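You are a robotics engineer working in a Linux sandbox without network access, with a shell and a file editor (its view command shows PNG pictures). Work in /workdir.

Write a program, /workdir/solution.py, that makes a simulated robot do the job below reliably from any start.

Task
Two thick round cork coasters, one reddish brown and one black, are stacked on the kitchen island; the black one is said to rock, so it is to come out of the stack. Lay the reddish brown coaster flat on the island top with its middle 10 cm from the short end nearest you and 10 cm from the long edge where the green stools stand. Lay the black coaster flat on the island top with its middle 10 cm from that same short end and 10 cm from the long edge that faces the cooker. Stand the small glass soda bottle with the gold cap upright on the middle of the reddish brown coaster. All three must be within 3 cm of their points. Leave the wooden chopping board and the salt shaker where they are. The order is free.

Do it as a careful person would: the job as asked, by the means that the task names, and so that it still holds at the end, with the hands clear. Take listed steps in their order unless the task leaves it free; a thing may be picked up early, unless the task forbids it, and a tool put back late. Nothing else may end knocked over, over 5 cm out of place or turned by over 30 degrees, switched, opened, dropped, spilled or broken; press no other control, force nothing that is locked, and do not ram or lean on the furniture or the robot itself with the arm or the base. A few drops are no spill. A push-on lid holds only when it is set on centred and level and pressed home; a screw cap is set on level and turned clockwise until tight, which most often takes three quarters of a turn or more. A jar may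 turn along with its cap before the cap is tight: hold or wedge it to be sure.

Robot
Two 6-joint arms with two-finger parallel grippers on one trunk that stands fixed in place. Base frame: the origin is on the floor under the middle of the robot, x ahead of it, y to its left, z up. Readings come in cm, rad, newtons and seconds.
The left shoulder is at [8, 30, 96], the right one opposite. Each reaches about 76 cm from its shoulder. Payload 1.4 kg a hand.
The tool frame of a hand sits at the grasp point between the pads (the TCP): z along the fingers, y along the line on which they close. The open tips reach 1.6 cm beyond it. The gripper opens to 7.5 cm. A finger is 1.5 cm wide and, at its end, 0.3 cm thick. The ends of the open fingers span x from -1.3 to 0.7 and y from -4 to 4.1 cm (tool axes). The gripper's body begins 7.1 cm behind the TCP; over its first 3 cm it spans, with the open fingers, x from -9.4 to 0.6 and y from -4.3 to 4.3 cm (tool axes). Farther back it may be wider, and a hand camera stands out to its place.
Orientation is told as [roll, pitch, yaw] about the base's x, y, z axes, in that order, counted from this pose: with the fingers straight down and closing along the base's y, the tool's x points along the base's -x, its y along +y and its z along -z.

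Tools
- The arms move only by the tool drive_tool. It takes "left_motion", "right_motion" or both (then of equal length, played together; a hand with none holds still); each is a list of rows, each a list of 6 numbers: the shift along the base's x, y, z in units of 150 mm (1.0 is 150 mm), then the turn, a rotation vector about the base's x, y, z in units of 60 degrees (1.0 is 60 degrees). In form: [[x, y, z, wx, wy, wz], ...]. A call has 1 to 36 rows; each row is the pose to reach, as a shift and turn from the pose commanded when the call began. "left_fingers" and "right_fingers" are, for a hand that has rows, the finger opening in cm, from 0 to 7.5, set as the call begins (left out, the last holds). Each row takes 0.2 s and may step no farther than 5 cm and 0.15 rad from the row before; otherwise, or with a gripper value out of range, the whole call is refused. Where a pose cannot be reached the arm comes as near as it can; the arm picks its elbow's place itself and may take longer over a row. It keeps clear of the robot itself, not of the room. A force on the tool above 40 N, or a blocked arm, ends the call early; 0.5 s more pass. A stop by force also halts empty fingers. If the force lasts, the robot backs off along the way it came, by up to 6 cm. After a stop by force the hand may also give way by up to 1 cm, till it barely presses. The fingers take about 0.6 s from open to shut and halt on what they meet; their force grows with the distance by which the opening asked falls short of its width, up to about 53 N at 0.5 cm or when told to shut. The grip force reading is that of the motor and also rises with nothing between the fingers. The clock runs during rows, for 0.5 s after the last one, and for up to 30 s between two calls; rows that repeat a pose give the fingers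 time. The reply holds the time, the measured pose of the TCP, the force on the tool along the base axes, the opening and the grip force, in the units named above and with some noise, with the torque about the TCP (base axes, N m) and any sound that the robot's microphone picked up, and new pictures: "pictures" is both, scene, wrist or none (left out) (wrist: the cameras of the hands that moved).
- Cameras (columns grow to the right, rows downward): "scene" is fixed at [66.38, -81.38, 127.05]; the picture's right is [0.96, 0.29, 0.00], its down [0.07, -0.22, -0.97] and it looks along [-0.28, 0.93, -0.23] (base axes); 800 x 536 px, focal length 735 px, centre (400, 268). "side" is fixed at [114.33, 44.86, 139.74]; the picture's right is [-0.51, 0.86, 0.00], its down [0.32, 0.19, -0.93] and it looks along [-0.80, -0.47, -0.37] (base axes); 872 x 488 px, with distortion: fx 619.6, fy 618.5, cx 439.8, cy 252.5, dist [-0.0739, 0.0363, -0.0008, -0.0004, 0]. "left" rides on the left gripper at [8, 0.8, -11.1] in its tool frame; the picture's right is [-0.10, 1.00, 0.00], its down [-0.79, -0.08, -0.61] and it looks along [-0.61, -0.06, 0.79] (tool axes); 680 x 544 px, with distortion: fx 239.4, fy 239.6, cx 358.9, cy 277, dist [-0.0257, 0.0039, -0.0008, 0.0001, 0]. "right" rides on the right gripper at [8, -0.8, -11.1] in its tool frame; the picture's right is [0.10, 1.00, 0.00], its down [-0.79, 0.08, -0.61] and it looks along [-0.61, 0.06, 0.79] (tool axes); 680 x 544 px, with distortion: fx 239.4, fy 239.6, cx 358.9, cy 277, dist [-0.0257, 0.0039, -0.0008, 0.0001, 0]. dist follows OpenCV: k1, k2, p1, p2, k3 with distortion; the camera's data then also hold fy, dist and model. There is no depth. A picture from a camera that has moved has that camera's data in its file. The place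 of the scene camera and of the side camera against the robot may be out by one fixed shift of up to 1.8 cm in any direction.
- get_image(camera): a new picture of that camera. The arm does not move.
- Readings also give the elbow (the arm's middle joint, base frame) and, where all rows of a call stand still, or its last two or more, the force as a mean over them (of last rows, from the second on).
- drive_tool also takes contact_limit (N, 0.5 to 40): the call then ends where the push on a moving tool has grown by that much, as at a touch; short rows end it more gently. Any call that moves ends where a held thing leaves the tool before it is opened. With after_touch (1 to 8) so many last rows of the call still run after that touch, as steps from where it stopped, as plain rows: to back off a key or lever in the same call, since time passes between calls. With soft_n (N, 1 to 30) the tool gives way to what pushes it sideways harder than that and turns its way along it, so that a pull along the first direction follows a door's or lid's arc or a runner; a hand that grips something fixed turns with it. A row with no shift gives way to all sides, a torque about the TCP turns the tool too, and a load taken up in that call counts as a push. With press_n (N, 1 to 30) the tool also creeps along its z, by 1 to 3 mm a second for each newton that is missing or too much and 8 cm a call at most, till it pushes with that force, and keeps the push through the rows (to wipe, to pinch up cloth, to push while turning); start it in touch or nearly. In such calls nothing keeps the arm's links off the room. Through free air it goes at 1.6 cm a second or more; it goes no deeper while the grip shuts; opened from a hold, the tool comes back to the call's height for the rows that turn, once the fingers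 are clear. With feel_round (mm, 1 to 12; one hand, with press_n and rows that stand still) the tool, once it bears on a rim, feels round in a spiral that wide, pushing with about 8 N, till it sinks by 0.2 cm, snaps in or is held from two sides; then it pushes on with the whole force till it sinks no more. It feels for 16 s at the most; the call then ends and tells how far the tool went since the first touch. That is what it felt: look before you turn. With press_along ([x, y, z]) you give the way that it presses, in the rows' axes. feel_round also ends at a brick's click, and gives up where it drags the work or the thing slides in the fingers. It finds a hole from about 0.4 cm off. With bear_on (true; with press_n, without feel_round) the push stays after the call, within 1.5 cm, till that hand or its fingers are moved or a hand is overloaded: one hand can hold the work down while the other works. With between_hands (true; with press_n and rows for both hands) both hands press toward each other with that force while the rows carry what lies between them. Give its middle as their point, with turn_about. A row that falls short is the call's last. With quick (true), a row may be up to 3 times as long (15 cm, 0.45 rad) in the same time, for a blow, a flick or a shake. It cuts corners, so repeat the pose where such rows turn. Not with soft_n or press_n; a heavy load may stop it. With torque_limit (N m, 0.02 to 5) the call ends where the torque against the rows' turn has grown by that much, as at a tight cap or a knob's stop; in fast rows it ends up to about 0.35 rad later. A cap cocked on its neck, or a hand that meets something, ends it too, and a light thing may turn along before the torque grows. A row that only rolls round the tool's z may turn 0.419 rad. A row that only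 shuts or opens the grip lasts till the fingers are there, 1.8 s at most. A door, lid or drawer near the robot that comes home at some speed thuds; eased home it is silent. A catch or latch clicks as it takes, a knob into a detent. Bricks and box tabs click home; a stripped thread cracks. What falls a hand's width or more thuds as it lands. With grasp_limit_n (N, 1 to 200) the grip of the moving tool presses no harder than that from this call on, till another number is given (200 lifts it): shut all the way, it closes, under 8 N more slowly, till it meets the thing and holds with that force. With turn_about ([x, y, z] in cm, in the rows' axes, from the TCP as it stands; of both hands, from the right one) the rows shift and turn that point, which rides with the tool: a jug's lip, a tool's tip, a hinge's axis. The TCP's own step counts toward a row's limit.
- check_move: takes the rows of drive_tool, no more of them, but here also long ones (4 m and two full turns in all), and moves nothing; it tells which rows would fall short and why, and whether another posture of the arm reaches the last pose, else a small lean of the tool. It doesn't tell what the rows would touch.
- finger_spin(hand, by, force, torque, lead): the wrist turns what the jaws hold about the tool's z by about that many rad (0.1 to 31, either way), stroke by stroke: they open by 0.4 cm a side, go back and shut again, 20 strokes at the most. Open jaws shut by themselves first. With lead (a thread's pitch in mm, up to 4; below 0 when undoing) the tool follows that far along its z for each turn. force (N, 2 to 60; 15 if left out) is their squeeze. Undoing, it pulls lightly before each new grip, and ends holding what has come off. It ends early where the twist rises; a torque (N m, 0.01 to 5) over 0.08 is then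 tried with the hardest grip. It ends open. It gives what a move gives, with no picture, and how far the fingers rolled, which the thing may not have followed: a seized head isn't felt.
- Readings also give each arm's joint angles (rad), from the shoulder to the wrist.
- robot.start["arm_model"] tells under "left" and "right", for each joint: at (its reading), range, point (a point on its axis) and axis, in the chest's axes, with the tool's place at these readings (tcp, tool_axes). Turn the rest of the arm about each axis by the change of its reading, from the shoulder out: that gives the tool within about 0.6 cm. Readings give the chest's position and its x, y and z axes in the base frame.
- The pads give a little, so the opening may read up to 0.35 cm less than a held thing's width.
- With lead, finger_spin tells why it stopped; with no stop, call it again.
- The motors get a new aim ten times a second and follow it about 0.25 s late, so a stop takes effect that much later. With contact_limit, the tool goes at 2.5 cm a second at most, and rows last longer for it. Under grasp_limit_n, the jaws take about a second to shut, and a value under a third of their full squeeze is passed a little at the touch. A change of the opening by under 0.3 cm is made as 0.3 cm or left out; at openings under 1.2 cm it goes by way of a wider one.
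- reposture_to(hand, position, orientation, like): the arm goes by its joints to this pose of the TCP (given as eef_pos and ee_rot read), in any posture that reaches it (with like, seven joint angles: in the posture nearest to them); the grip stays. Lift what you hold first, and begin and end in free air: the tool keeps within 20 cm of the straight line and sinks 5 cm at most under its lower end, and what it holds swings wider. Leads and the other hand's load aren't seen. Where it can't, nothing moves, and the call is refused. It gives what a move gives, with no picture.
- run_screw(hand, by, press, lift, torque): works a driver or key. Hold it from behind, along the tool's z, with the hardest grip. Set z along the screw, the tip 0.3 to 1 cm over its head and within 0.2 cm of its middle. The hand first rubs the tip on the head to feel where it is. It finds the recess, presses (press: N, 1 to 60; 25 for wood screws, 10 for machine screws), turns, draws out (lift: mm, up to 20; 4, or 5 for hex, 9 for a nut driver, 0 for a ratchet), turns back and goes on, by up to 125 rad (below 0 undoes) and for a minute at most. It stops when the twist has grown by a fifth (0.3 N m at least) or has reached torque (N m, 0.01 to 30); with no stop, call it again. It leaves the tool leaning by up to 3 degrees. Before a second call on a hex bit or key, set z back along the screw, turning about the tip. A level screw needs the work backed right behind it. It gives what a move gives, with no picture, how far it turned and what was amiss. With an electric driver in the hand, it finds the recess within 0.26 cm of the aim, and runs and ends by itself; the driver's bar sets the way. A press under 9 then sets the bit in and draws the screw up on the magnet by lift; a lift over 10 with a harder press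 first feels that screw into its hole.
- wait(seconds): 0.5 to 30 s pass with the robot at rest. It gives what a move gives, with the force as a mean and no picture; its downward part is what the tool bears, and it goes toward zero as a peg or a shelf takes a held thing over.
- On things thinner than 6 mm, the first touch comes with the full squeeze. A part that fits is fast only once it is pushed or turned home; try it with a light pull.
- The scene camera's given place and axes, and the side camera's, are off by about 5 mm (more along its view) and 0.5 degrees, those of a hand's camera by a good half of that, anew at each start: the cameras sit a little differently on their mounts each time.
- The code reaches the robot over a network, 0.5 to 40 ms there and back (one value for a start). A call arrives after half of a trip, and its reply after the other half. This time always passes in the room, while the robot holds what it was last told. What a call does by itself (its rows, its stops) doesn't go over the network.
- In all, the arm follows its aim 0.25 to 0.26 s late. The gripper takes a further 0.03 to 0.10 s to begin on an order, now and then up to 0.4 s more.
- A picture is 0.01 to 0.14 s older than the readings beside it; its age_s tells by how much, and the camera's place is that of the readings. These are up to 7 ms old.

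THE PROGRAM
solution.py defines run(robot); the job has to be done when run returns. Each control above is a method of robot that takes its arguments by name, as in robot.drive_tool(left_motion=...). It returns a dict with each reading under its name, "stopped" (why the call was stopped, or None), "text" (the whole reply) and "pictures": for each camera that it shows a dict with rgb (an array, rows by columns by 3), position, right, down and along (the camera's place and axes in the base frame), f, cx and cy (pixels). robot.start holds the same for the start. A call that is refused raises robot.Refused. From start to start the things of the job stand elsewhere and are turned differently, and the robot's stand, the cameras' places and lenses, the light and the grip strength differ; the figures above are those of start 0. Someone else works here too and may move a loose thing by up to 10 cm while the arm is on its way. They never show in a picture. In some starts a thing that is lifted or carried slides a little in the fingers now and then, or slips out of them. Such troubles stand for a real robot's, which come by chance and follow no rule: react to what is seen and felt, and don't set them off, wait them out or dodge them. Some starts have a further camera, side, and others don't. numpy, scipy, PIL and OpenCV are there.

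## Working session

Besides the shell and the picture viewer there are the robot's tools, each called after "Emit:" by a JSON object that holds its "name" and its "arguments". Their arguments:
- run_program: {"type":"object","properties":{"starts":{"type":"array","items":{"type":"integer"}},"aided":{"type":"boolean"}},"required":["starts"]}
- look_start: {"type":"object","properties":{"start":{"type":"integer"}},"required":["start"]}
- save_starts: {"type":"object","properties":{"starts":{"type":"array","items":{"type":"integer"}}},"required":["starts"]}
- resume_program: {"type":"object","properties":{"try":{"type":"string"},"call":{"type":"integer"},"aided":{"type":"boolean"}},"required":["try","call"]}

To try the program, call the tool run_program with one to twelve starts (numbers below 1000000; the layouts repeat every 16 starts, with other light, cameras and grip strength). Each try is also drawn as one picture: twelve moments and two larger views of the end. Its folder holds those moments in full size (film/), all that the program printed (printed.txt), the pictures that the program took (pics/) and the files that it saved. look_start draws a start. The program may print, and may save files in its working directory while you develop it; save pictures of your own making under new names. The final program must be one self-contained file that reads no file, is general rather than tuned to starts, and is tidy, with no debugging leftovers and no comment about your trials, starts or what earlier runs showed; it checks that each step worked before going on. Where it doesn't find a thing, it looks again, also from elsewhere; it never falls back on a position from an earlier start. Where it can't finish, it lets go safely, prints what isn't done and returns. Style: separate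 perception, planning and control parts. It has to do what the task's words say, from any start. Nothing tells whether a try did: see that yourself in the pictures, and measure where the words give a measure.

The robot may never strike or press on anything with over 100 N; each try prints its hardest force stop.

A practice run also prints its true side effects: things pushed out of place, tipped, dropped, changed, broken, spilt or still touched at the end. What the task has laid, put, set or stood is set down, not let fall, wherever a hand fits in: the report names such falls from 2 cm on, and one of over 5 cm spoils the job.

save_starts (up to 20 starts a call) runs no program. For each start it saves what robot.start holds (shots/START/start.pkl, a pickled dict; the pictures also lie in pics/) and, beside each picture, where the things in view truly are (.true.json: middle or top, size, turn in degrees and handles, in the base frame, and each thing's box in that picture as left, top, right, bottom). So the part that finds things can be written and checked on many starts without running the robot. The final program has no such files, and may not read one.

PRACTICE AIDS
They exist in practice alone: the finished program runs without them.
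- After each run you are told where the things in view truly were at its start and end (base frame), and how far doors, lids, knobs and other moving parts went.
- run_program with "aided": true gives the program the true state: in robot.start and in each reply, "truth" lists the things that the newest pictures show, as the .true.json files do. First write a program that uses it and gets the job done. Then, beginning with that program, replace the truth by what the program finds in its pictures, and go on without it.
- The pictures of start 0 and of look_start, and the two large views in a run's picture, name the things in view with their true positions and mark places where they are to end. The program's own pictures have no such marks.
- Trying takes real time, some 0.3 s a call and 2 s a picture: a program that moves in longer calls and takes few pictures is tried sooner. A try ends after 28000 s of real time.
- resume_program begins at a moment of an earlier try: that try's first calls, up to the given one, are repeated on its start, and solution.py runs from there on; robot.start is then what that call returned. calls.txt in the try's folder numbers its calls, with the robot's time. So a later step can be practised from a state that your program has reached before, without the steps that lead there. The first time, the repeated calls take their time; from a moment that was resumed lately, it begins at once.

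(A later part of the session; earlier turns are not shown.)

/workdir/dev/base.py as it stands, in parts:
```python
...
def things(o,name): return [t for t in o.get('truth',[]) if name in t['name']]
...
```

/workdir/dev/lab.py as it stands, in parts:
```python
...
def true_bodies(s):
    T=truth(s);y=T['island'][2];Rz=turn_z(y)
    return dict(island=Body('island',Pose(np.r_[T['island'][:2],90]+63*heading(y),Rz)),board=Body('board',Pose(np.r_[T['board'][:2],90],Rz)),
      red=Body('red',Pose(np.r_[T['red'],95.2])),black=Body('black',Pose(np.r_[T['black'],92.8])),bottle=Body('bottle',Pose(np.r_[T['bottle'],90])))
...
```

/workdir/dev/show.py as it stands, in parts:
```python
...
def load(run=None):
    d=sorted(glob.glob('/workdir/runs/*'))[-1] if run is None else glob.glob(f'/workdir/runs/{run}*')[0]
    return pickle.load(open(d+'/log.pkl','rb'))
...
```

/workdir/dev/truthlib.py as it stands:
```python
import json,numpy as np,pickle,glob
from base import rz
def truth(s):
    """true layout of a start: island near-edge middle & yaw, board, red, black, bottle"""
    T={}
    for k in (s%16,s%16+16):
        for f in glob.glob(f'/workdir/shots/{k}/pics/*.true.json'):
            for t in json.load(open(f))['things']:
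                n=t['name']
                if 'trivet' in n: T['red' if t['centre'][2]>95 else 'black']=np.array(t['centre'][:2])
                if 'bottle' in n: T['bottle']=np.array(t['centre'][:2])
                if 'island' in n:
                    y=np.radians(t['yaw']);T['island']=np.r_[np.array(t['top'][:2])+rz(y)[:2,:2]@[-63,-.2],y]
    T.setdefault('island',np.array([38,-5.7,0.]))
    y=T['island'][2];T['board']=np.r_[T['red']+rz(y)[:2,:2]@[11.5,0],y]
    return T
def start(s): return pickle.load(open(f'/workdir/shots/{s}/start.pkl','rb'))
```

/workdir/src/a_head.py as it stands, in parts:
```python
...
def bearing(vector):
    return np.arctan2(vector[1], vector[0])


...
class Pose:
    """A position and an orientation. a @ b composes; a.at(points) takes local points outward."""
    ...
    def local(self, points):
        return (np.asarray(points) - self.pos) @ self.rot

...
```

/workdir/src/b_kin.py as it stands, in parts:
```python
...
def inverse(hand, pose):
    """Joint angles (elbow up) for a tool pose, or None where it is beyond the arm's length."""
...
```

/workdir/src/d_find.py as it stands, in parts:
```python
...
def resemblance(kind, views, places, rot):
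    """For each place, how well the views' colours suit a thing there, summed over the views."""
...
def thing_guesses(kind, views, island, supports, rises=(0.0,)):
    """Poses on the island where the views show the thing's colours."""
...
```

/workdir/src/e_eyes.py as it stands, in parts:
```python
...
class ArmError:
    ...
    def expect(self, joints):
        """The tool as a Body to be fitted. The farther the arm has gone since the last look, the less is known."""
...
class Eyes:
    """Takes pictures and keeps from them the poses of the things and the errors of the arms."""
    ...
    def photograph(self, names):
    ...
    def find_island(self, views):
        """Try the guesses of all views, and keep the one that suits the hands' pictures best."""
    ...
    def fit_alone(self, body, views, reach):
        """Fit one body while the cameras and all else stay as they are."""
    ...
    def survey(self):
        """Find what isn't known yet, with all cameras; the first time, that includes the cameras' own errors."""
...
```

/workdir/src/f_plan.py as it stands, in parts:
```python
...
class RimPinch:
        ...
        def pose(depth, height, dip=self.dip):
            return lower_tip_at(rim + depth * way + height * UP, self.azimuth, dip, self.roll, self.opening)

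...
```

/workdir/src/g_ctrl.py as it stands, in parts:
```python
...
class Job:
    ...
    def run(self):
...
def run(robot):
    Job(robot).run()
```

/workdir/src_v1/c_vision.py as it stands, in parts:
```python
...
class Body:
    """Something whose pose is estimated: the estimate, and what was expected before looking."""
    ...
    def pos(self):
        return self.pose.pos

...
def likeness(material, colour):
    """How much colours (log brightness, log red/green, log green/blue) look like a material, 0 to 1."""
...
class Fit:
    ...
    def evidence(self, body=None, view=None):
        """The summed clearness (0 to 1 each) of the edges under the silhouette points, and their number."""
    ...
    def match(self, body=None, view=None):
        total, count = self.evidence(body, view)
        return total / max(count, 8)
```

```bash
cd /workdir; cat src/g_ctrl.py; cat dev/wrap.py dev/build.sh dev/sm.sh dev/lg.sh dev/t_dbg.py dev/t_surv.py; ls dev runs
```

```text
# ----------------------------------------------------------------------------------------------
# Control: one arm
# ----------------------------------------------------------------------------------------------
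ROWS_PER_CALL = 36
ROW_UNITS = np.repeat([15.0, np.pi / 3], 3)
BRISK, CALM, SLOW = 3.5, 1.5, 0.6  # cm a row
TURN_PER_CM = 0.04
SAG_PER_CM = {"red": 0.03, "black": 0.03, "bottle": 0.08}
HELD_WIDTH = {"red": (1.9, 3.1), "black": (1.9, 3.1), "bottle": (1.6, 3.6)}


class Arm:
    """Moves one arm to true poses. Each call is reckoned from the readings, so it also makes up for sag."""

    def __init__(self, robot, eyes, hand):
        self.robot, self.eyes, self.hand = robot, eyes, hand
        self.error = eyes.errors[hand]
        self.command = read_pose(eyes.reading, hand)
        self.load, self.grip = None, None

    @property
    def joints(self):
        return read_joints(self.eyes.reading, self.hand)

    @property
    def tool(self):
        return self.error.locate(self.joints)[0]

    @property
    def opening(self):
        return self.eyes.reading[self.hand + "_width"]

    @property
    def read_tool(self):
        return forward(self.hand, self.joints)[0]

    def holds_load(self):
        low, high = HELD_WIDTH[self.load]
        return low < self.opening < high

    def play(self, origin, poses, opening=None):
        """Send poses, given as the motors read them, as rows counted from an origin."""
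        arguments = {} if opening is None else {self.hand + "_fingers": opening}
        for first in range(0, len(poses), ROWS_PER_CALL):
            batch = poses[first:first + ROWS_PER_CALL]
            arguments[self.hand + "_motion"] = [(origin.step_to(pose) / ROW_UNITS).tolist() for pose in batch]
            try:
                self.eyes.reading = self.robot.drive_tool(**arguments)
            except self.robot.Refused as refusal:
                raise Trouble(f"the {self.hand} arm refused a move: {refusal}") from refusal
            if self.eyes.reading["stopped"]:
                self.command = self.read_tool
                raise Trouble(f"the {self.hand} arm stopped: {self.eyes.reading['stopped']}")
            self.command = self.command.stepped(origin.step_to(batch[-1]))
            origin = batch[-1]

    def follow(self, waypoints, pace, opening=None):
        """Go through joint waypoints in rows no longer than the pace."""
        here = self.joints
        poses, length = [self.read_tool], 0.0
        previous = poses[0]
        for target in waypoints:
            for joints in np.linspace(here, target, int(np.abs(target - here).max() / 0.002) + 2)[1:]:
                pose = forward(self.hand, joints)[0]
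                turn = np.linalg.norm(pose.rot - previous.rot) / np.sqrt(2)
                length += max(np.linalg.norm(pose.pos - previous.pos), turn / TURN_PER_CM)
                previous = pose
                if length > pace - 0.15:
                    poses.append(pose)
                    length = 0.0
            here = target
        self.play(poses[0], poses[1:] + [previous] * 2, opening)

    def move(self, *targets, pace=SLOW, opening=None):
        """Go along straight lines through true tool poses."""
        waypoints = []
        for start, end in zip((self.tool, *targets), targets):
            step = start.step_to(end)
            count = int(max(np.linalg.norm(step[:3]), np.linalg.norm(step[3:]) / 0.05)) + 1
            waypoints += [self.error.joints_for(start.toward(end, (k + 1) / count)) for k in range(count)]
        if any(joint_room(joints) < -0.15 for joints in waypoints):
            raise Trouble(f"the {self.hand} arm can't reach a pose")
        self.follow([np.clip(joints, JOINT_LOW - 0.02, JOINT_HIGH + 0.02) for joints in waypoints], pace, opening)

    def reach(self, target, pace=SLOW, tolerance=0.25, tries=3):
        """Go to a pose, and make up for what friction and weight leave of the way."""
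        for _ in range(tries):
            self.move(target, pace=pace)
            miss = self.tool.step_to(target)
            if np.linalg.norm(miss[:3]) < tolerance and np.linalg.norm(miss[3:]) < 0.1 * tolerance:
                return
        if np.linalg.norm(miss[:3]) > tolerance + 1.0:
            raise Trouble(f"the {self.hand} arm is held up")

    def rise(self, target):
        """Go up to a pose with a load. The soft arm takes several tries to bear the weight."""
        for _ in range(8):
            if self.tool.pos[2] > target.pos[2] - 0.5:
                return
            self.move(target)
        raise Trouble(f"the {self.hand} arm can't lift its load")

    def carry(self, poses):
        """Take the load through poses, allowing for the arm's sagging more the farther it reaches."""
        reaches = np.array([gap_xy(pose.pos, ARM_BASE[self.hand]) for pose in (self.tool, *poses)])
        sags = SAG_PER_CM[self.load] * (reaches[1:] - reaches[0])
        self.move(*(pose.shifted(sag * UP) for pose, sag in zip(poses, sags)), pace=CALM)

    def travel(self, joints, opening):
        """Go to a posture through free air, the hand empty."""
        self.follow(Room(self.eyes, self.hand).route(self.joints, joints, FULL_OPEN), BRISK, opening)

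    def set_fingers(self, opening):
        self.play(self.command, [self.command] * 4, opening)

    def relax(self):
        """Take back what the command leads the tool by, so that the hand doesn't spring when it lets go."""
        self.play(self.command, [self.command.toward(self.read_tool, share) for share in np.linspace(0, 1, 9)[1:]])

    def withdraw(self):
        """Get the empty hand out from among the things, back and up."""
        self.move(*Room(self.eyes, self.hand).way_out(self.tool, self.opening), pace=CALM)

    def look(self, *more):
        """Look with this hand's camera, the scene camera and any more; with a load, see how it sits."""
        if self.load:
            self.eyes.things[self.load].pose = self.tool @ self.grip
            self.eyes.held[self.load] = self.tool.pos
        self.eyes.look(self.hand, "scene", *more)
        self.eyes.held = {}
        if self.load:
            self.grip = self.tool.inverse() @ self.eyes.things[self.load].pose


# ----------------------------------------------------------------------------------------------
# Control: the job
# ----------------------------------------------------------------------------------------------
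# Joint angles of either arm in which its camera overlooks the island. In the first the arms are parked.
LOOKOUTS = np.array([[-0.17, -0.22, 1.15, 1.40, 1.20, -0.33], [-0.06, -0.42, 1.64, 1.33, 1.44, -0.20],
                     [0.19, 0.04, 1.09, 1.11, 1.51, -0.05], [-0.13, 0.13, 1.03, 1.05, 1.33, -0.18],
                     [0.45, -0.25, 1.20, 1.35, 1.95, 0.50], [0.13, -0.17, 1.26, 1.40, 1.44, -0.17]])
STAGE = 6  # poses of a carrying path between two looks
MOST_STEPS = 14


class Job:
    """Looks, takes the planner's next step, checks it, and so on until all is in place."""

    def __init__(self, robot):
        self.eyes = Eyes(robot)
        self.things = self.eyes.things
        self.planner = Planner(self.eyes)
        self.arms = {hand: Arm(robot, self.eyes, hand) for hand in HANDS}
        self.regrips = 0

    def look_from(self, lookout):
        """Look with all cameras; tells whether everything is found."""
        for arm in self.arms.values():
            if np.abs(arm.joints - lookout).max() > 0.1 or arm.opening < FULL_OPEN - 0.5:
                arm.travel(lookout, FULL_OPEN)
        self.eyes.survey()
        return {"board", *JOB_THINGS} <= set(self.things)

    def look_around(self):
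        """Park the hands and look; look from elsewhere as long as something is missing."""
        if not any(self.look_from(lookout) for lookout in LOOKOUTS):
            missing = [NAMES.get(kind, "the board") for kind in ("board", *JOB_THINGS) if kind not in self.things]
            raise Trouble(f"{' and '.join(missing)} can't be found")

    def reaim(self, arm, step):
        """Look, and aim the step at its thing as it is now."""
        before = {kind: self.things[kind].pos for kind in JOB_THINGS}
        arm.look()
        for kind in JOB_THINGS:
            if kind not in self.things or np.linalg.norm(self.things[kind].pos - before[kind]) > 2.0:
                raise Trouble(f"{NAMES[kind]} is no longer where it was")
        step.aim(Room(self.eyes, arm.hand))

    @staticmethod
    def check_hold(arm):
        if not arm.holds_load():
            raise Trouble(f"{NAMES[arm.load]} is not in the fingers")

    def pick_up(self, arm, grasp):
        arm.travel(arm.error.joints_for(grasp.hover), grasp.opening)
        self.reaim(arm, grasp)
        arm.move(grasp.hover, grasp.ready, pace=CALM)
        self.reaim(arm, grasp)
        if grasp.kind == "bottle":
            arm.reach(grasp.hold.toward(grasp.ready, 0.3))
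            arm.reach(grasp.hold)
        else:
            arm.reach(grasp.close)
            arm.reach(grasp.inside)
            arm.move(grasp.hold)
        arm.set_fingers(0.0)
        arm.load, arm.grip = grasp.kind, grasp.grip()
        self.check_hold(arm)
        arm.move(grasp.lifted)
        arm.rise(grasp.lifted)
        self.check_hold(arm)
        arm.look()

    def deliver(self, arm, grasp, destinations, may_regrip=False):
        """Carry the load in stages, looking and planning anew between them, and set it down."""
        arrived = False
        for _ in range(12):
            release, path = self.planner.plan_release(grasp, arm.grip, arm.tool, destinations(grasp.kind))
            if arrived and gap_xy(arm.tool.pos, release.down.pos) < 3.5:
                return self.set_down(arm, release)
            arrived = len(path) < STAGE + 3
            if may_regrip and not arrived and arm.grip.inverse().pos[2] > NECK_HEIGHT + 1.3:
                self.regrips += 1
                raise Trouble("the bottle has slid in the fingers")
            arm.rise(path[0])
            arm.carry(path if arrived else path[:STAGE])
            self.check_hold(arm)
            arm.look()
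        raise Trouble(f"{NAMES[grasp.kind]} doesn't get to its place")

    def set_down(self, arm, release):
        arm.reach(release.down.shifted(1.0 * UP), tolerance=0.5)
        arm.move(release.down.shifted(-0.3 * UP))
        if arm.load == "bottle":
            arm.relax()
        else:
            arm.move(release.down)
        self.things[arm.load].pose = Pose(release.goal)
        arm.set_fingers(release.opening)
        kind, arm.load = arm.load, None
        if kind != "bottle":
            arm.reach(release.tipped, tolerance=0.4)
        arm.move(release.out)
        arm.move(release.away, pace=CALM)

    def slide(self, arm, slide):
        arm.travel(arm.error.joints_for(slide.hover), slide.opening)
        self.reaim(arm, slide)
        arm.reach(slide.ready)
        arm.move(*slide.pressed, slide.away)
        self.things[slide.kind].pose = resting_pose(slide.place, self.eyes.supports(slide.kind))

    def recover(self, arm, step):
        """After a trouble: set down what is still held, see how things lie, and get the hand clear."""
        if arm.load and arm.holds_load():
            try:
                arm.look()
                return self.deliver(arm, step, self.planner.spare_places)
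            except Trouble as trouble:
                print(trouble)
        if arm.load:
            self.let_go(arm)
        self.eyes.look(*self.eyes.cameras)
        arm.withdraw()

    def let_go(self, arm):
        """Lower the load, if it is still there, onto what is under it, and open the fingers."""
        kind, arm.load = arm.load, None
        held = arm.tool @ arm.grip
        points = held.at(LOAD_POINTS[kind])
        drop = (points[:, 2] - support_height(points, self.eyes.supports(kind))).min()
        self.things[kind].pose = held.shifted(-drop * UP)
        if arm.opening > 1.0:
            arm.move(arm.tool.shifted(-max(drop, 0) * UP))
            arm.relax()
            arm.set_fingers(FULL_OPEN if kind == "bottle" else min(arm.opening + 2.5, FULL_OPEN))

    def take_step(self):
        step = self.planner.next_step()
        arm = self.arms[step.hand]
        try:
            if isinstance(step, Slide):
                self.slide(arm, step)
            else:
                self.pick_up(arm, step)
                self.deliver(arm, step, self.planner.destinations, step.kind == "bottle" and self.regrips < 2)
        except Trouble as trouble:
            print(trouble)
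            self.recover(arm, step)

    def run(self):
        setbacks = 0
        for arm in self.arms.values():
            arm.move(arm.tool.shifted(max(0.0, 102 - arm.tool.pos[2]) * UP), pace=BRISK, opening=FULL_OPEN)
        self.look_from(LOOKOUTS[-1])
        for count in itertools.count():
            try:
                self.look_around()
                if not self.planner.undone() or count >= MOST_STEPS:
                    break
                self.take_step()
            except Trouble as trouble:
                print(trouble)
                setbacks += 1
                if setbacks > 2:
                    break
        undone = self.planner.undone()
        print("Not in place: " + ", ".join(NAMES[kind] for kind in undone) if undone else "All three are in place.")


def run(robot):
    Job(robot).run()


# ---- dev logging wrapper (not part of the final program) ----
import pickle as _pk, time as _tm, traceback as _tb, inspect as _in, os as _os
np.set_printoptions(precision=1,suppress=True,linewidth=200)
_OUT=open('log.txt','w');_LOG=[];_ST={}
def _say(*a): print(*a,file=_OUT,flush=True)
def _where():
    fr=[f for f in _in.stack(0)[2:] if not f.function.startswith('_') and f.function not in('play','follow','run','<module>','drive_tool','take_step','<genexpr>')]
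    return '<'.join(f.function for f in fr[:3])
def _truth(o):
    r=[]
    for t in o.get('truth',[]):
        if 'centre' in t and any(k in t['name'] for k in('trivet','bottle')): r.append(f"{t['name'][:4]}{t['centre']}t{t['tilt']}")
    return ' '.join(r)
class _Robot:
    def __init__(s,r):
        s.r=r;s.start=r.start;s.Refused=r.Refused;s.n=0
        if 'left' not in r.start['pictures'] or 'right' not in r.start['pictures'] or 'scene' not in r.start['pictures']:
            s.start=dict(r.wait(seconds=.5));s.start['pictures']={}
            for c in('scene','side'):
                try: s.start['pictures'].update(r.get_image(camera=c)['pictures'])
                except r.Refused: pass
    def drive_tool(s,**k):
        h='left' if 'left_motion' in k else 'right';a=_ST['job'].arms[h];rows=k[h+'_motion'];p0=forward(h,a.joints)[0]
        o=s.r.drive_tool(**k);s.n+=1;T=a.error.locate(read_joints(o,h))[0];e=p0.stepped(np.array(rows[-1])*ROW_UNITS).step_to(read_pose(o,h))
        _say(f"#{s.n} {o['t']:.0f} {h[0]} {_where()} n{len(rows)} p{T.pos} dip{-np.degrees(np.arcsin(T.rot[2,2])):.0f} e{e[:3]}{np.degrees(np.linalg.norm(e[3:])):.1f} f{np.array(o[h+'_wrist_force']).round(0)} w{o[h+'_width']}",o['stopped'] or '',*[l for l in o['text'].split('\n') if 'sound' in l.lower() or 'thud' in l or 'short' in l])
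        return o
    def wait(s,**k):
        s.n+=1;s.last=s.r.wait(**k);return s.last
    def get_image(s,camera):
        s.n+=1;o=s.r.get_image(camera=camera);_ST.setdefault('pics',{}).update(o['pictures']);_ST.setdefault('tr',set()).update(_truth(o).replace(' cork','|cork').replace(' ambe','|ambe').split('|'));return o
    def __getattr__(s,k): return getattr(s.r,k)
_polish=Eyes.polish
def _pol(s,views,*a,**k):
    before=[v.carrier.expected for v in views];f=_polish(s,views,*a,**k)
    vs=' '.join(f"{v.carrier.kind}:{f.match(view=v):.2f}"+(f"({np.linalg.norm(b.step_to(v.carrier.pose)[:3]):.1f},{np.degrees(np.linalg.norm(b.step_to(v.carrier.pose)[3:])):.1f})" if v.carrier.kind in HANDS else '') for v,b in zip(views,before))
    _say(f"L{len(_LOG)} {vs} |",' '.join(f"{k}{b.pos}t{b.tilt:.0f}m{f.match(b):.2f}" for k,b in s.things.items() if k in JOB_THINGS),'| TRUE',*sorted(_ST.pop('tr',[])))
    pics=_ST.pop('pics',{});dots={}
    for c in f.contours:
        t,w=c.nearest_edges(2.);p=c.position();dots.setdefault(c.view.carrier.kind,[]).append(np.c_[c.pixels+c.normals*p[:,None],(np.abs(t-p)<2)&(w>.25)])
    _LOG.append(dict(reading={k:v for k,v in s.reading.items() if k!='pictures'},pics={n:{**c,'rgb':cv2.imencode('.png',c['rgb'])[1]} for n,c in pics.items()},dots={k:np.vstack(v) for k,v in dots.items()},things={k:(b.pos,b.pose.rot) for k,b in s.things.items()},cams={v.carrier.kind:(v.carrier.pose.pos,v.carrier.pose.rot,v.mount.pos,v.mount.rot) for v in views},where=_where(),call=_ST['robot'].n))
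    return f
Eyes.polish=_pol
_ti=Trouble.__init__
def _tr(s,*a): _ti(s,*a);_say('TROUBLE',*a)
Trouble.__init__=_tr
_ji=Job.__init__
def _j(s,r): _ji(s,r);_ST['job']=s
Job.__init__=_j
_al=Arm.look
def _look(s,*a):
    _al(s,*a)
    if s.load:
        g=s.grip.inverse().pos;b=s.eyes.things[s.load]
        _say('GRIP',s.load,'h%.1f r%.1f'%(g[2],np.hypot(*g[:2])),'low %.1f'%(b.pose.at(LOAD_POINTS[s.load])[:,2].min()-90),'F',s.eyes.reading[s.hand+'_grip_force'])
Arm.look=_look
_pt=Planner.next_step
def _ns(s):
    t=_tm.time();g=_pt(s);_say('PLAN',g.kind,type(g).__name__,'goal',s.goal(g.kind),{k:(round(float(np.degrees(v) if k=='azimuth' else v),1) if np.isscalar(v) and not isinstance(v,str) else v) for k,v in vars(g).items() if k in('hand','azimuth','roll','dip','depth','place','swing')},'%.0fs'%(_tm.time()-t));return g
Planner.next_step=_ns
_fd=Eyes.find
def _find(s,kind,views):
    old=s.things.get(kind);old=old and old.pos;_fd(s,kind,views)
    if old is not None or kind not in s.things: _say('FIND',kind,old,'->',s.things[kind].pos if kind in s.things else None)
Eyes.find=_find
_run=run
def run(robot):
    _ST['robot']=_Robot(robot);t=_tm.time()
    try: _run(_ST['robot'])
    except Exception: _say(_tb.format_exc());print('CRASH',_tb.format_exc()[-300:])
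    finally: _say('real %.0f'%(_tm.time()-t));_pk.dump(_LOG,open('log.pkl','wb'))
#!/bin/bash
# build.sh [dev [extra.py]] : concatenates src into solution.py
cd /workdir
if [ "$1" = dev ]; then cat src/[a-y]_*.py $2 dev/wrap.py > solution.py; else cat src/[a-y]_*.py > solution.py; fi
python3 -m py_compile solution.py && rm -rf __pycache__ && wc -l solution.py
#!/bin/bash
# sm.sh NNN : compact summary of all tries of a run
for d in /workdir/runs/$1_*; do echo "== $(basename $d) $(grep -c '^#' $d/log.txt) moves $(tail -1 $d/log.txt) | $(tail -1 $d/printed.txt | cut -c1-100)"; grep -E '^(TROUBLE|FIND.*None$|PLAN.*Slide|Traceback|[A-Za-z]*Error)' $d/log.txt | cut -c1-${2:-170}; done
#!/bin/bash
# lg.sh run kind from-pattern n : log lines showing only one kind's estimate
f=/workdir/runs/$1/log.txt; n=$(grep -n -E "$3" $f | head -1 | cut -d: -f1)
tail -n +$n $f | python3 -c "
import sys,re
k='$2'
for l in sys.stdin:
    l=l.rstrip()
    if l[0]=='L':
        a,b,c=l.split('|');e=re.search(k+r'\[[^\]]*\]t\d+m[\d.]+',b);e=e and e.group(0)
        T=re.findall(r'(?:ambe' if k=='bottle' else r'(?:cork',c) if 0 else re.findall(('ambe' if k=='bottle' else 'cork')+r'(\[[^\]]*\]t\d+)',c)
        l=re.sub(r' (scene|side):[\d.]+','',a)+str(e)+' T'+' '.join(T)
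    l=re.sub(r'\[ +','[',re.sub(r' +',' ',l)).replace('array','').replace(chr(39),'')
    print(l[:190])
" | head -${4:-40}
from lab import *
def restore(run,i):
    L=pickle.load(open(f'../runs/{run}/log.pkl','rb'));l=L[i]
    class R: start=start(0)
    E=Eyes(R);E.reading=l['reading'];E.things.update({k:Body(k,Pose(*v)) for k,v in l['things'].items()})
    for h in HANDS:
        for m in L[:i+1]:
            if h in m['cams']:
                E.errors[h].expect(read_joints(m['reading'],h));E.errors[h].learn(Pose(*m['cams'][h][:2]),np.diag([.01]*3+[1e-5]*3))
    return E
if __name__=='__main__':
    E=restore('010_start48',16);P=Planner(E);r=Room(E,'left');tool=E.errors['left'].locate(read_joints(E.reading,'left'))[0]
    grip=tool.inverse()@E.things['bottle'].pose;g=NeckGrasp('left',np.radians(-40),10);print(tool.pos,grip.pos,P.goal_is_open('bottle'),read_joints(E.reading,'left'))
    for m,rel in itertools.islice(rank_set_downs(r,g,P.goal('bottle'),grip),8):
        print(m,rel.down.pos,r.carry_path('bottle',grip,tool,rel.down,2.4) is not None)
    for z in (0,.5,1,1.5,2,3,4): q=r.error.joints_for(tool.shifted(z*UP));print(z,q)
from lab import *
class Fake:
    def __init__(s,n):
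        s.L=L=pickle.load(open(f'../runs/006_start{n}/log.pkl','rb'));s.start=start(n);s.P={}
        for e in L:
            if e['tag'] in('survey','fixed'):
                for k in e['o']['pictures']: s.P[k]=e['o']
        s.now=s.P['right']
    def wait(s,seconds): return s.now
    def get_image(s,camera): return s.P[camera]
def report(E,B):
    I=E.things['island'].pose@Pose([-63,0,0]);IT=B['island'].pose@Pose([-63,0,0])
    print('   ',' '.join(f"{k}:{(I.local(b.pos)-IT.local(B[k].pos)).round(1) if k in B and k!='island' else (I.pos-IT.pos).round(1) if k=='island' else I.local(b.pos).round(0)}" for k,b in E.things.items()))
if __name__=='__main__':
  for n in map(int,sys.argv[1:] or (0,1,3,5,6,7,8,9,11,13)):
    t=time.time();F=Fake(n);E=Eyes(F);B=true_bodies(n);E.survey()
    print(n,E.stool_side,'%.1f'%(time.time()-t),end='');report(E,B)
    t=time.time();D=[]
    for e in F.L:
        if e['tag'].startswith('cal'):
            h=e['h'];F.now=F.P[h]=e['o'];q=read_joints(e['o'],h);a=E.errors[h].locate(q)[0]
            v=E.photograph([h]);lost=E.follow(v);f=E.polish(v);E.learn_arms(f);b=E.errors[h].locate(q)[0];d=a.step_to(b)
            D.append('%.1f/%.1f/%.2f%s'%(np.linalg.norm(d[:3]),np.degrees(np.linalg.norm(d[3:])),f.match(),[k for k in lost if k!='shaker'] or ''))
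    print('    %.1f'%(time.time()-t),' '.join(D));report(E,B)
dev:
base.py
build.sh
cal.pkl
ed.py
grip.jpg
kin.py
lab.py
lg.sh
lk.py
o.jpg
scenes0.jpg
scenes1.jpg
show.py
sm.sh
t_bot.py
t_cal.py
t_cal2.py
t_cal3.py
t_cap.py
t_dbg.py
t_dim.py
t_fing.py
t_fing2.py
t_fuzz.py
t_lay.py
t_plan.py
t_stat.py
t_surv.py
t_v.py
truthlib.py
viz.py
wrap.py
x1.py
x2.py
x3.py
x4.py
x_drag.py

runs:
002_start0
003_start12
004_start12
006_start0
006_start1
006_start11
006_start13
006_start3
006_start5
006_start6
006_start7
006_start8
006_start9
007_start0
007_start1
008_start1
009_start32
009_start33
009_start35
009_start40
009_start45
009_start46
010_start34
010_start36
010_start37
010_start38
010_start39
010_start40
010_start41
010_start42
010_start43
010_start44
010_start47
010_start48
011_start49
011_start50
011_start51
011_start52
011_start53
011_start54
011_start55
011_start56
011_start57
011_start58
011_start59
011_start60
```

```bash
cd /workdir; cat dev/lab.py dev/lk.py dev/ed.py; grep -n -E '^(L|PLAN|TROUBLE|FIND)' runs/011_start53/log.txt | cut -c1-220 | head -14
```

```text
import sys,glob,pickle,time,json,os
exec(''.join(open(f).read() for f in sorted(glob.glob('/workdir/src/[a-y]_*.py'))))
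np.set_printoptions(precision=2,suppress=True,linewidth=170)
from truthlib import truth,start
from viz import sheet
def true_bodies(s):
    T=truth(s);y=T['island'][2];Rz=turn_z(y)
    return dict(island=Body('island',Pose(np.r_[T['island'][:2],90]+63*heading(y),Rz)),board=Body('board',Pose(np.r_[T['board'][:2],90],Rz)),
      red=Body('red',Pose(np.r_[T['red'],95.2])),black=Body('black',Pose(np.r_[T['black'],92.8])),bottle=Body('bottle',Pose(np.r_[T['bottle'],90])))
def paint(fit,view,rgb,k=1,box=None):
    im=cv2.resize((255*(rgb[...,::-1]/255.)**.75).astype(np.uint8),None,fx=k,fy=k,interpolation=cv2.INTER_CUBIC)
    for c in fit.contours:
        if c.view is not view: continue
        t,s=c.nearest_edges(2.);p=c.position()
        for u,n,a,b,w in zip(c.pixels,c.normals,p,t,s):
            ok=abs(a-b)<2 and w>.15
            cv2.circle(im,tuple((((u+n*a+.5)*k-.5)*16).astype(int)),16,(0,255,0) if ok else (255,0,255),-1,cv2.LINE_AA,4)
    if box: im=im[box[1]*k:box[3]*k,box[0]*k:box[2]*k]
    return im
def cal_mount(o,h):
    c=o['pictures'][h];m=read_pose(o,h).inverse()@picture_pose(c)
    cam=Body('camera',m).expect(.3,.3,.3,.3);F=Body('fingers',Pose())
    f=Fit([View(c,cam,Pose())],[F]).search(24).refine();return cam.pose
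def mask_robot(v,o,true=None):
    for h in HANDS:
        tool=(true or {}).get(h) or read_pose(o,h)
        for part in gripper_parts(o[h+'_width']): v.mask(tool.at(part))
        if v.carrier.kind!=h:
            for a,b,r in arm_rods(tool,forward(h,read_joints(o,h))[1]): v.mask(np.array([a,b]),r+1)
        else: v.mask(tool.at(np.array([[-4.4,0,-10],[-4.4,0,-14]])),3.2)
def hview(o,h,mount,sp=(.8,.8,2.5,2.)):
    v=View(o['pictures'][h],Body(h,read_pose(o,h)).expect(*sp),mount);mask_robot(v,o);return v
"""lk.py run idx[,idx] cams [zoomkind] : sheet of logged looks with fit dots"""
from lab import *
run=sys.argv[1];L=pickle.load(open(f'/workdir/runs/{run}/log.pkl','rb'));ims=[];zoom=sys.argv[4] if len(sys.argv)>4 else None
for i in map(int,sys.argv[2].split(',')):
    l=L[i]
    for n in sys.argv[3].split(','):
        if n not in l['pics']: continue
        c=dict(l['pics'][n]);c['rgb']=cv2.imdecode(c['rgb'],1);im=(255*(c['rgb'][...,::-1]/255.)**.75).astype(np.uint8);k=1;o=np.zeros(2)
        if zoom and zoom in l['things']:
            cp=l['cams'][n];v=View(c,Body(n,Pose(*cp[:2])),Pose(*cp[2:]));px=v.project(Pose(*l['things'][zoom]).at(LOAD_POINTS[zoom]))[0]
            mid=(px.min(0)+px.max(0))/2;r=min(260,max(np.ptp(px,axis=0))*.65);o=mid-r;k=210/r
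            im=cv2.warpAffine(im,np.array([[k,0,-k*o[0]],[0,k,-k*o[1]]]),(420,420),flags=cv2.INTER_CUBIC)
        for x,y,ok in l['dots'].get(n,[]): cv2.circle(im,tuple(((np.array([x,y])-o)*k*16).astype(int)),16,(0,255,0) if ok else (255,0,255),-1,cv2.LINE_AA,4)
        cv2.putText(im,f'{i} {n}',(5,15),0,.5,(0,255,255),1);ims.append(im)
h=max(i.shape[0] for i in ims);w=max(i.shape[1] for i in ims);cols=3 if w<500 else 2
ims=[cv2.copyMakeBorder(i,0,h-i.shape[0],0,w-i.shape[1],0) for i in ims];ims+=[ims[0]*0]*(-len(ims)%cols)
cv2.imwrite('/tmp/lk.png',np.vstack([np.hstack(ims[r:r+cols]) for r in range(0,len(ims),cols)]))
def sub(path, old, new, count=1):
    path='/workdir/'+path;s=open(path).read(); assert old in s, (path, old); open(path,'w').write(s.replace(old,new,count))
5:L0 left:0.78(1.3,5.3) right:0.85(0.9,2.4) scene:0.72 side:0.75 | red[58.3 -5.8 95.4]t0m0.92 black[59.3 -7.5 93. ]t0m0.72 bottle[73.6 22.9 90. ]t0m0.72 | TRUE ambe[74.2, 22.4, 98.2]t0 cork[58.6, -5.7, 96.4]t0 cork[59.6,
8:L1 left:0.77(0.3,0.3) right:0.81(0.2,0.5) scene:0.73 side:0.75 | red[58.3 -5.8 95.4]t0m0.93 black[59.3 -7.5 93. ]t0m0.74 bottle[73.6 22.8 90. ]t0m0.71 | TRUE ambe[74.2, 22.4, 98.2]t0 cork[58.6, -5.7, 96.4]t0 cork[59.6,
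9:PLAN red RimPinch goal [47.6 19.1 90. ] {'hand': 'left', 'azimuth': -45.0, 'roll': -90.0, 'dip': 5.0, 'depth': 1.9} 2s
11:L2 left:0.80(1.3,1.2) scene:0.73 | red[58.3 -5.8 95.4]t0m0.96 black[59.3 -7.6 93. ]t0m0.74 bottle[73.7 23.2 90. ]t0m0.76 | TRUE ambe[74.2, 22.4, 98.2]t0 cork[58.6, -5.7, 96.4]t0 cork[59.6, -7.4, 94.0]t0
13:L3 left:0.75(0.1,0.1) scene:0.72 | red[58.3 -5.8 95.4]t0m0.92 black[59.4 -7.6 93. ]t0m0.77 bottle[73.7 23.3 90. ]t0m0.73 | TRUE ambe[74.2, 22.4, 98.2]t0 cork[58.6, -5.7, 96.4]t0 cork[59.6, -7.4, 94.0]t0
22:L4 left:0.82(0.3,0.2) scene:0.71 | red[58.2 -5.7 97.3]t2m0.89 black[59.6 -7.6 93. ]t0m0.86 bottle[73.7 23.2 90. ]t0m0.74 | TRUE ambe[74.2, 22.4, 98.2]t0 cork[58.5, -5.7, 98.4]t2 cork[59.9, -7.6, 94.0]t0
25:L5 left:0.77(0.1,0.2) scene:0.72 | red[54.5  2.9 98.9]t4m0.90 black[59.6 -7.7 93. ]t0m0.85 bottle[73.7 23.3 90. ]t0m0.74 | TRUE ambe[74.2, 22.4, 98.2]t0 cork[55.0, 2.8, 100.0]t3 cork[59.9, -7.6, 94.0]t0
28:L6 left:0.68(0.1,0.3) scene:0.71 | red[51.1 11.2 97. ]t7m0.92 black[59.7 -7.7 93. ]t0m0.77 bottle[73.8 23.2 90. ]t0m0.76 | TRUE ambe[74.2, 22.4, 98.2]t0 cork[51.6, 11.0, 98.2]t7 cork[59.9, -7.6, 94.0]t0
31:L7 left:0.78(0.2,0.5) scene:0.71 | red[47.5 18.9 94.6]t10m0.90 black[59.7 -7.8 93. ]t0m0.77 bottle[73.8 23.5 90. ]t0m0.73 | TRUE ambe[74.2, 22.4, 98.2]t0 cork[48.2, 18.7, 95.7]t11 cork[59.9, -7.6, 94.0]t0
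41:L8 left:0.80(0.4,0.7) right:0.77(0.2,0.1) scene:0.71 side:0.76 | red[48. 19. 90.]t0m0.95 black[59.7 -7.8 93. ]t0m0.79 bottle[73.7 22.8 90. ]t0m0.72 | TRUE ambe[74.2, 22.4, 98.2]t0 cork[48.5, 18.9, 91.2]t0 cork[59.9, -
42:PLAN black RimPinch goal [ 47.8 -30.9  90. ] {'hand': 'right', 'azimuth': 35.0, 'roll': 90.0, 'dip': 17.0, 'depth': 2.4} 3s
44:L9 right:0.67(0.3,1.0) scene:0.70 | red[47.9 19.1 90. ]t0m0.97 black[59.6 -7.7 93. ]t0m0.71 bottle[73.7 23.1 90. ]t0m0.77 | TRUE ambe[74.2, 22.4, 98.2]t0 cork[48.5, 18.9, 91.2]t0 cork[59.9, -7.6, 94.0]t0
46:L10 right:0.65(0.3,0.5) scene:0.72 | red[47.8 19.1 90. ]t0m0.97 black[64.7 -6.2 93. ]t0m0.81 bottle[73.7 23.1 90. ]t0m0.70 | TRUE ambe[74.2, 22.4, 98.2]t0 cork[48.5, 18.9, 91.2]t0 cork[65.0, -6.2, 94.0]t0
47:TROUBLE the black coaster is no longer where it was
```

```bash
cd /workdir/dev; cat > t_first.py <<'EOF'
"""replay the first looks of logged runs offline; errors against truth"""
from lab import *
def decode(c): return {**c,'rgb':cv2.imdecode(c['rgb'],1)}
class Replay:
    def __init__(s,run,drop=()):
        s.L=pickle.load(open(f'/workdir/runs/{run}/log.pkl','rb'));s.i=0
        s.start=dict(s.L[0]['reading'],pictures={n:decode(c) for n,c in s.L[0]['pics'].items() if n not in drop})
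    def wait(s,seconds): return s.L[s.i]['reading']
    def get_image(s,camera): return {'pictures':{camera:decode(s.L[s.i]['pics'][camera])}}
def report(E,n):
    B=true_bodies(n%16);I=E.things['island'].pose@Pose([-63,0,0]);IT=B['island'].pose@Pose([-63,0,0]);out=[];bad=False
    for k in('board','red','black','bottle'):
        if k not in E.things: out.append(k+':None');bad=True;continue
        b=E.things[k];d=I.local(b.pos)-IT.local(B[k].pos);s=f"{k}:{d.round(1)}";bad|=np.linalg.norm(d)>1.6
        if k=='board':
            y=(np.degrees(bearing(b.pose.rot[:,0])-bearing(I.rot[:,0]))+90)%180-90;s+='y%.0f'%y;bad|=abs(y)>3
        out.append(s)
    return ' '.join(out).replace('  ',' ')+(' shaker' if 'shaker' in E.things else ' -')+(' BAD' if bad else '')
def one(run):
    t=time.time();R=Replay(run,DROP);E=Eyes(R);n=int(run.split('start')[1]);E.survey()
    if 'island' not in E.things: return run+' NO ISLAND'
    a=report(E,n);t=time.time()-t
    if TWO: R.i=1;E.survey();a+='\n             '+report(E,n)
    return f"{run} {E.stool_side} {t:.0f}s {a}"
DROP=('side',) if 'noside' in sys.argv else ();TWO='two' in sys.argv
if __name__=='__main__':
    from multiprocessing import Pool
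    runs=[os.path.basename(d) for p in sys.argv[1:] if p not in('noside','two') for d in sorted(glob.glob('/workdir/runs/'+p)) if os.path.exists(d+'/log.pkl')]
    with Pool(2) as p:
        for r in p.imap(one,runs): print(r,flush=True)
EOF
export OMP_NUM_THREADS=1 OPENBLAS_NUM_THREADS=1; time python3 t_first.py '011_start53' '011_start5[45]' two
```

```text
011_start53 1 9s board:[2.4 6.4 0. ]y-71 red:[-0.  0.1 0.2] black:[-0.  0.1 0.2] bottle:[-0.2 0.6 0. ] shaker BAD
             board:[2.2 6.4 0. ]y-71 red:[-0.  0.  0.2] black:[-0.  0.  0.2] bottle:[-0.2 0.5 0. ] shaker BAD
011_start54 1 10s board:[0. 0. 0.]y0 red:[-0.1 0.1 -0. ] black:[-0.1 0.1 -0. ] bottle:[-0.1 0.4 0. ] shaker
             board:[-0. 0. 0.]y0 red:[-0.1 0.1 -0. ] black:[-0.1 0.1 -0. ] bottle:[-0.  0.3 0. ] shaker
011_start55 1 10s board:[-0. -0. 0.]y0 red:[-0.1 -0. -0. ] black:[-0.1 -0. -0. ] bottle:[0.2 0.1 0. ] shaker
             board:[-0.1 -0.1 0. ]y0 red:[-0.1 -0.1 -0. ] black:[-0. -0.1 -0. ] bottle:[0.1 0. 0. ] shaker
real	0m22.755s
user	0m33.040s
sys	0m0.363s
```

```bash
cd /workdir/dev; cat > t_board.py <<'EOF'
from t_first import *
run=sys.argv[1];n=int(run.split('start')[1]);R=Replay(run);E=Eyes(R)
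views=E.photograph(E.cameras);E.find_island(views);I=E.things['island'];B=true_bodies(n%16)
tb=I.pose@B['island'].pose.inverse()@B['board'].pose
hv=views[:2]
print('true',tb.pos,resemblance('board',hv,tb.pos[None],tb.rot))
for p in thing_guesses('board',hv,I,[])+[tb]:
    r0=resemblance('board',hv,p.pos[None],p.rot)[0]
    b=Body('board',p).expect(2,0,0,8);f=E.fit_alone(b,hv,24);c=resemblance('board',hv,b.pos[None],b.pose.rot)[0]/2
    print(p.pos,round(np.degrees(bearing(p.rot[:,0]))),'%.2f'%r0,'->',b.pos,round(np.degrees(bearing(b.pose.rot[:,0]))),'ev %.0f/%d m %.2f col %.2f'%(*f.evidence(),f.match(),c))
ims=[]
for v in views:
    rgb=R.get_image(v.carrier.kind)['pictures'][v.carrier.kind]['rgb'];t=likeness('timber',v.colour)
    im=np.hstack([rgb[...,::-1],np.dstack([(t*255).astype(np.uint8)]*3)]);ims.append(cv2.resize(im,(1000,400)))
cv2.imwrite('/tmp/lk.png',np.vstack(ims[:3]))
EOF
python3 t_board.py 011_start53
```

```text
true [69.93 -5.79 90.  ] [0.34]
[90.26 -0.52 90.  ] 61 0.55 -> [92.94 -1.41 90.  ] 62 ev 25/94 m 0.26 col 0.25
[75.26 -0.72 90.  ] 106 0.52 -> [72.23  0.63 90.  ] 110 ev 45/120 m 0.38 col 0.19
[92.83 -5.48 90.  ] 151 0.51 -> [94.78 -6.3  90.  ] 153 ev 33/83 m 0.40 col 0.23
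[72.66  6.75 90.  ] 151 0.51 -> [72.78  7.78 90.  ] 155 ev 37/118 m 0.32 col 0.21
[69.93 -5.79 90.  ] 1 0.34 -> [70.02 -5.82 90.  ] 1 ev 88/126 m 0.70 col 0.17
```

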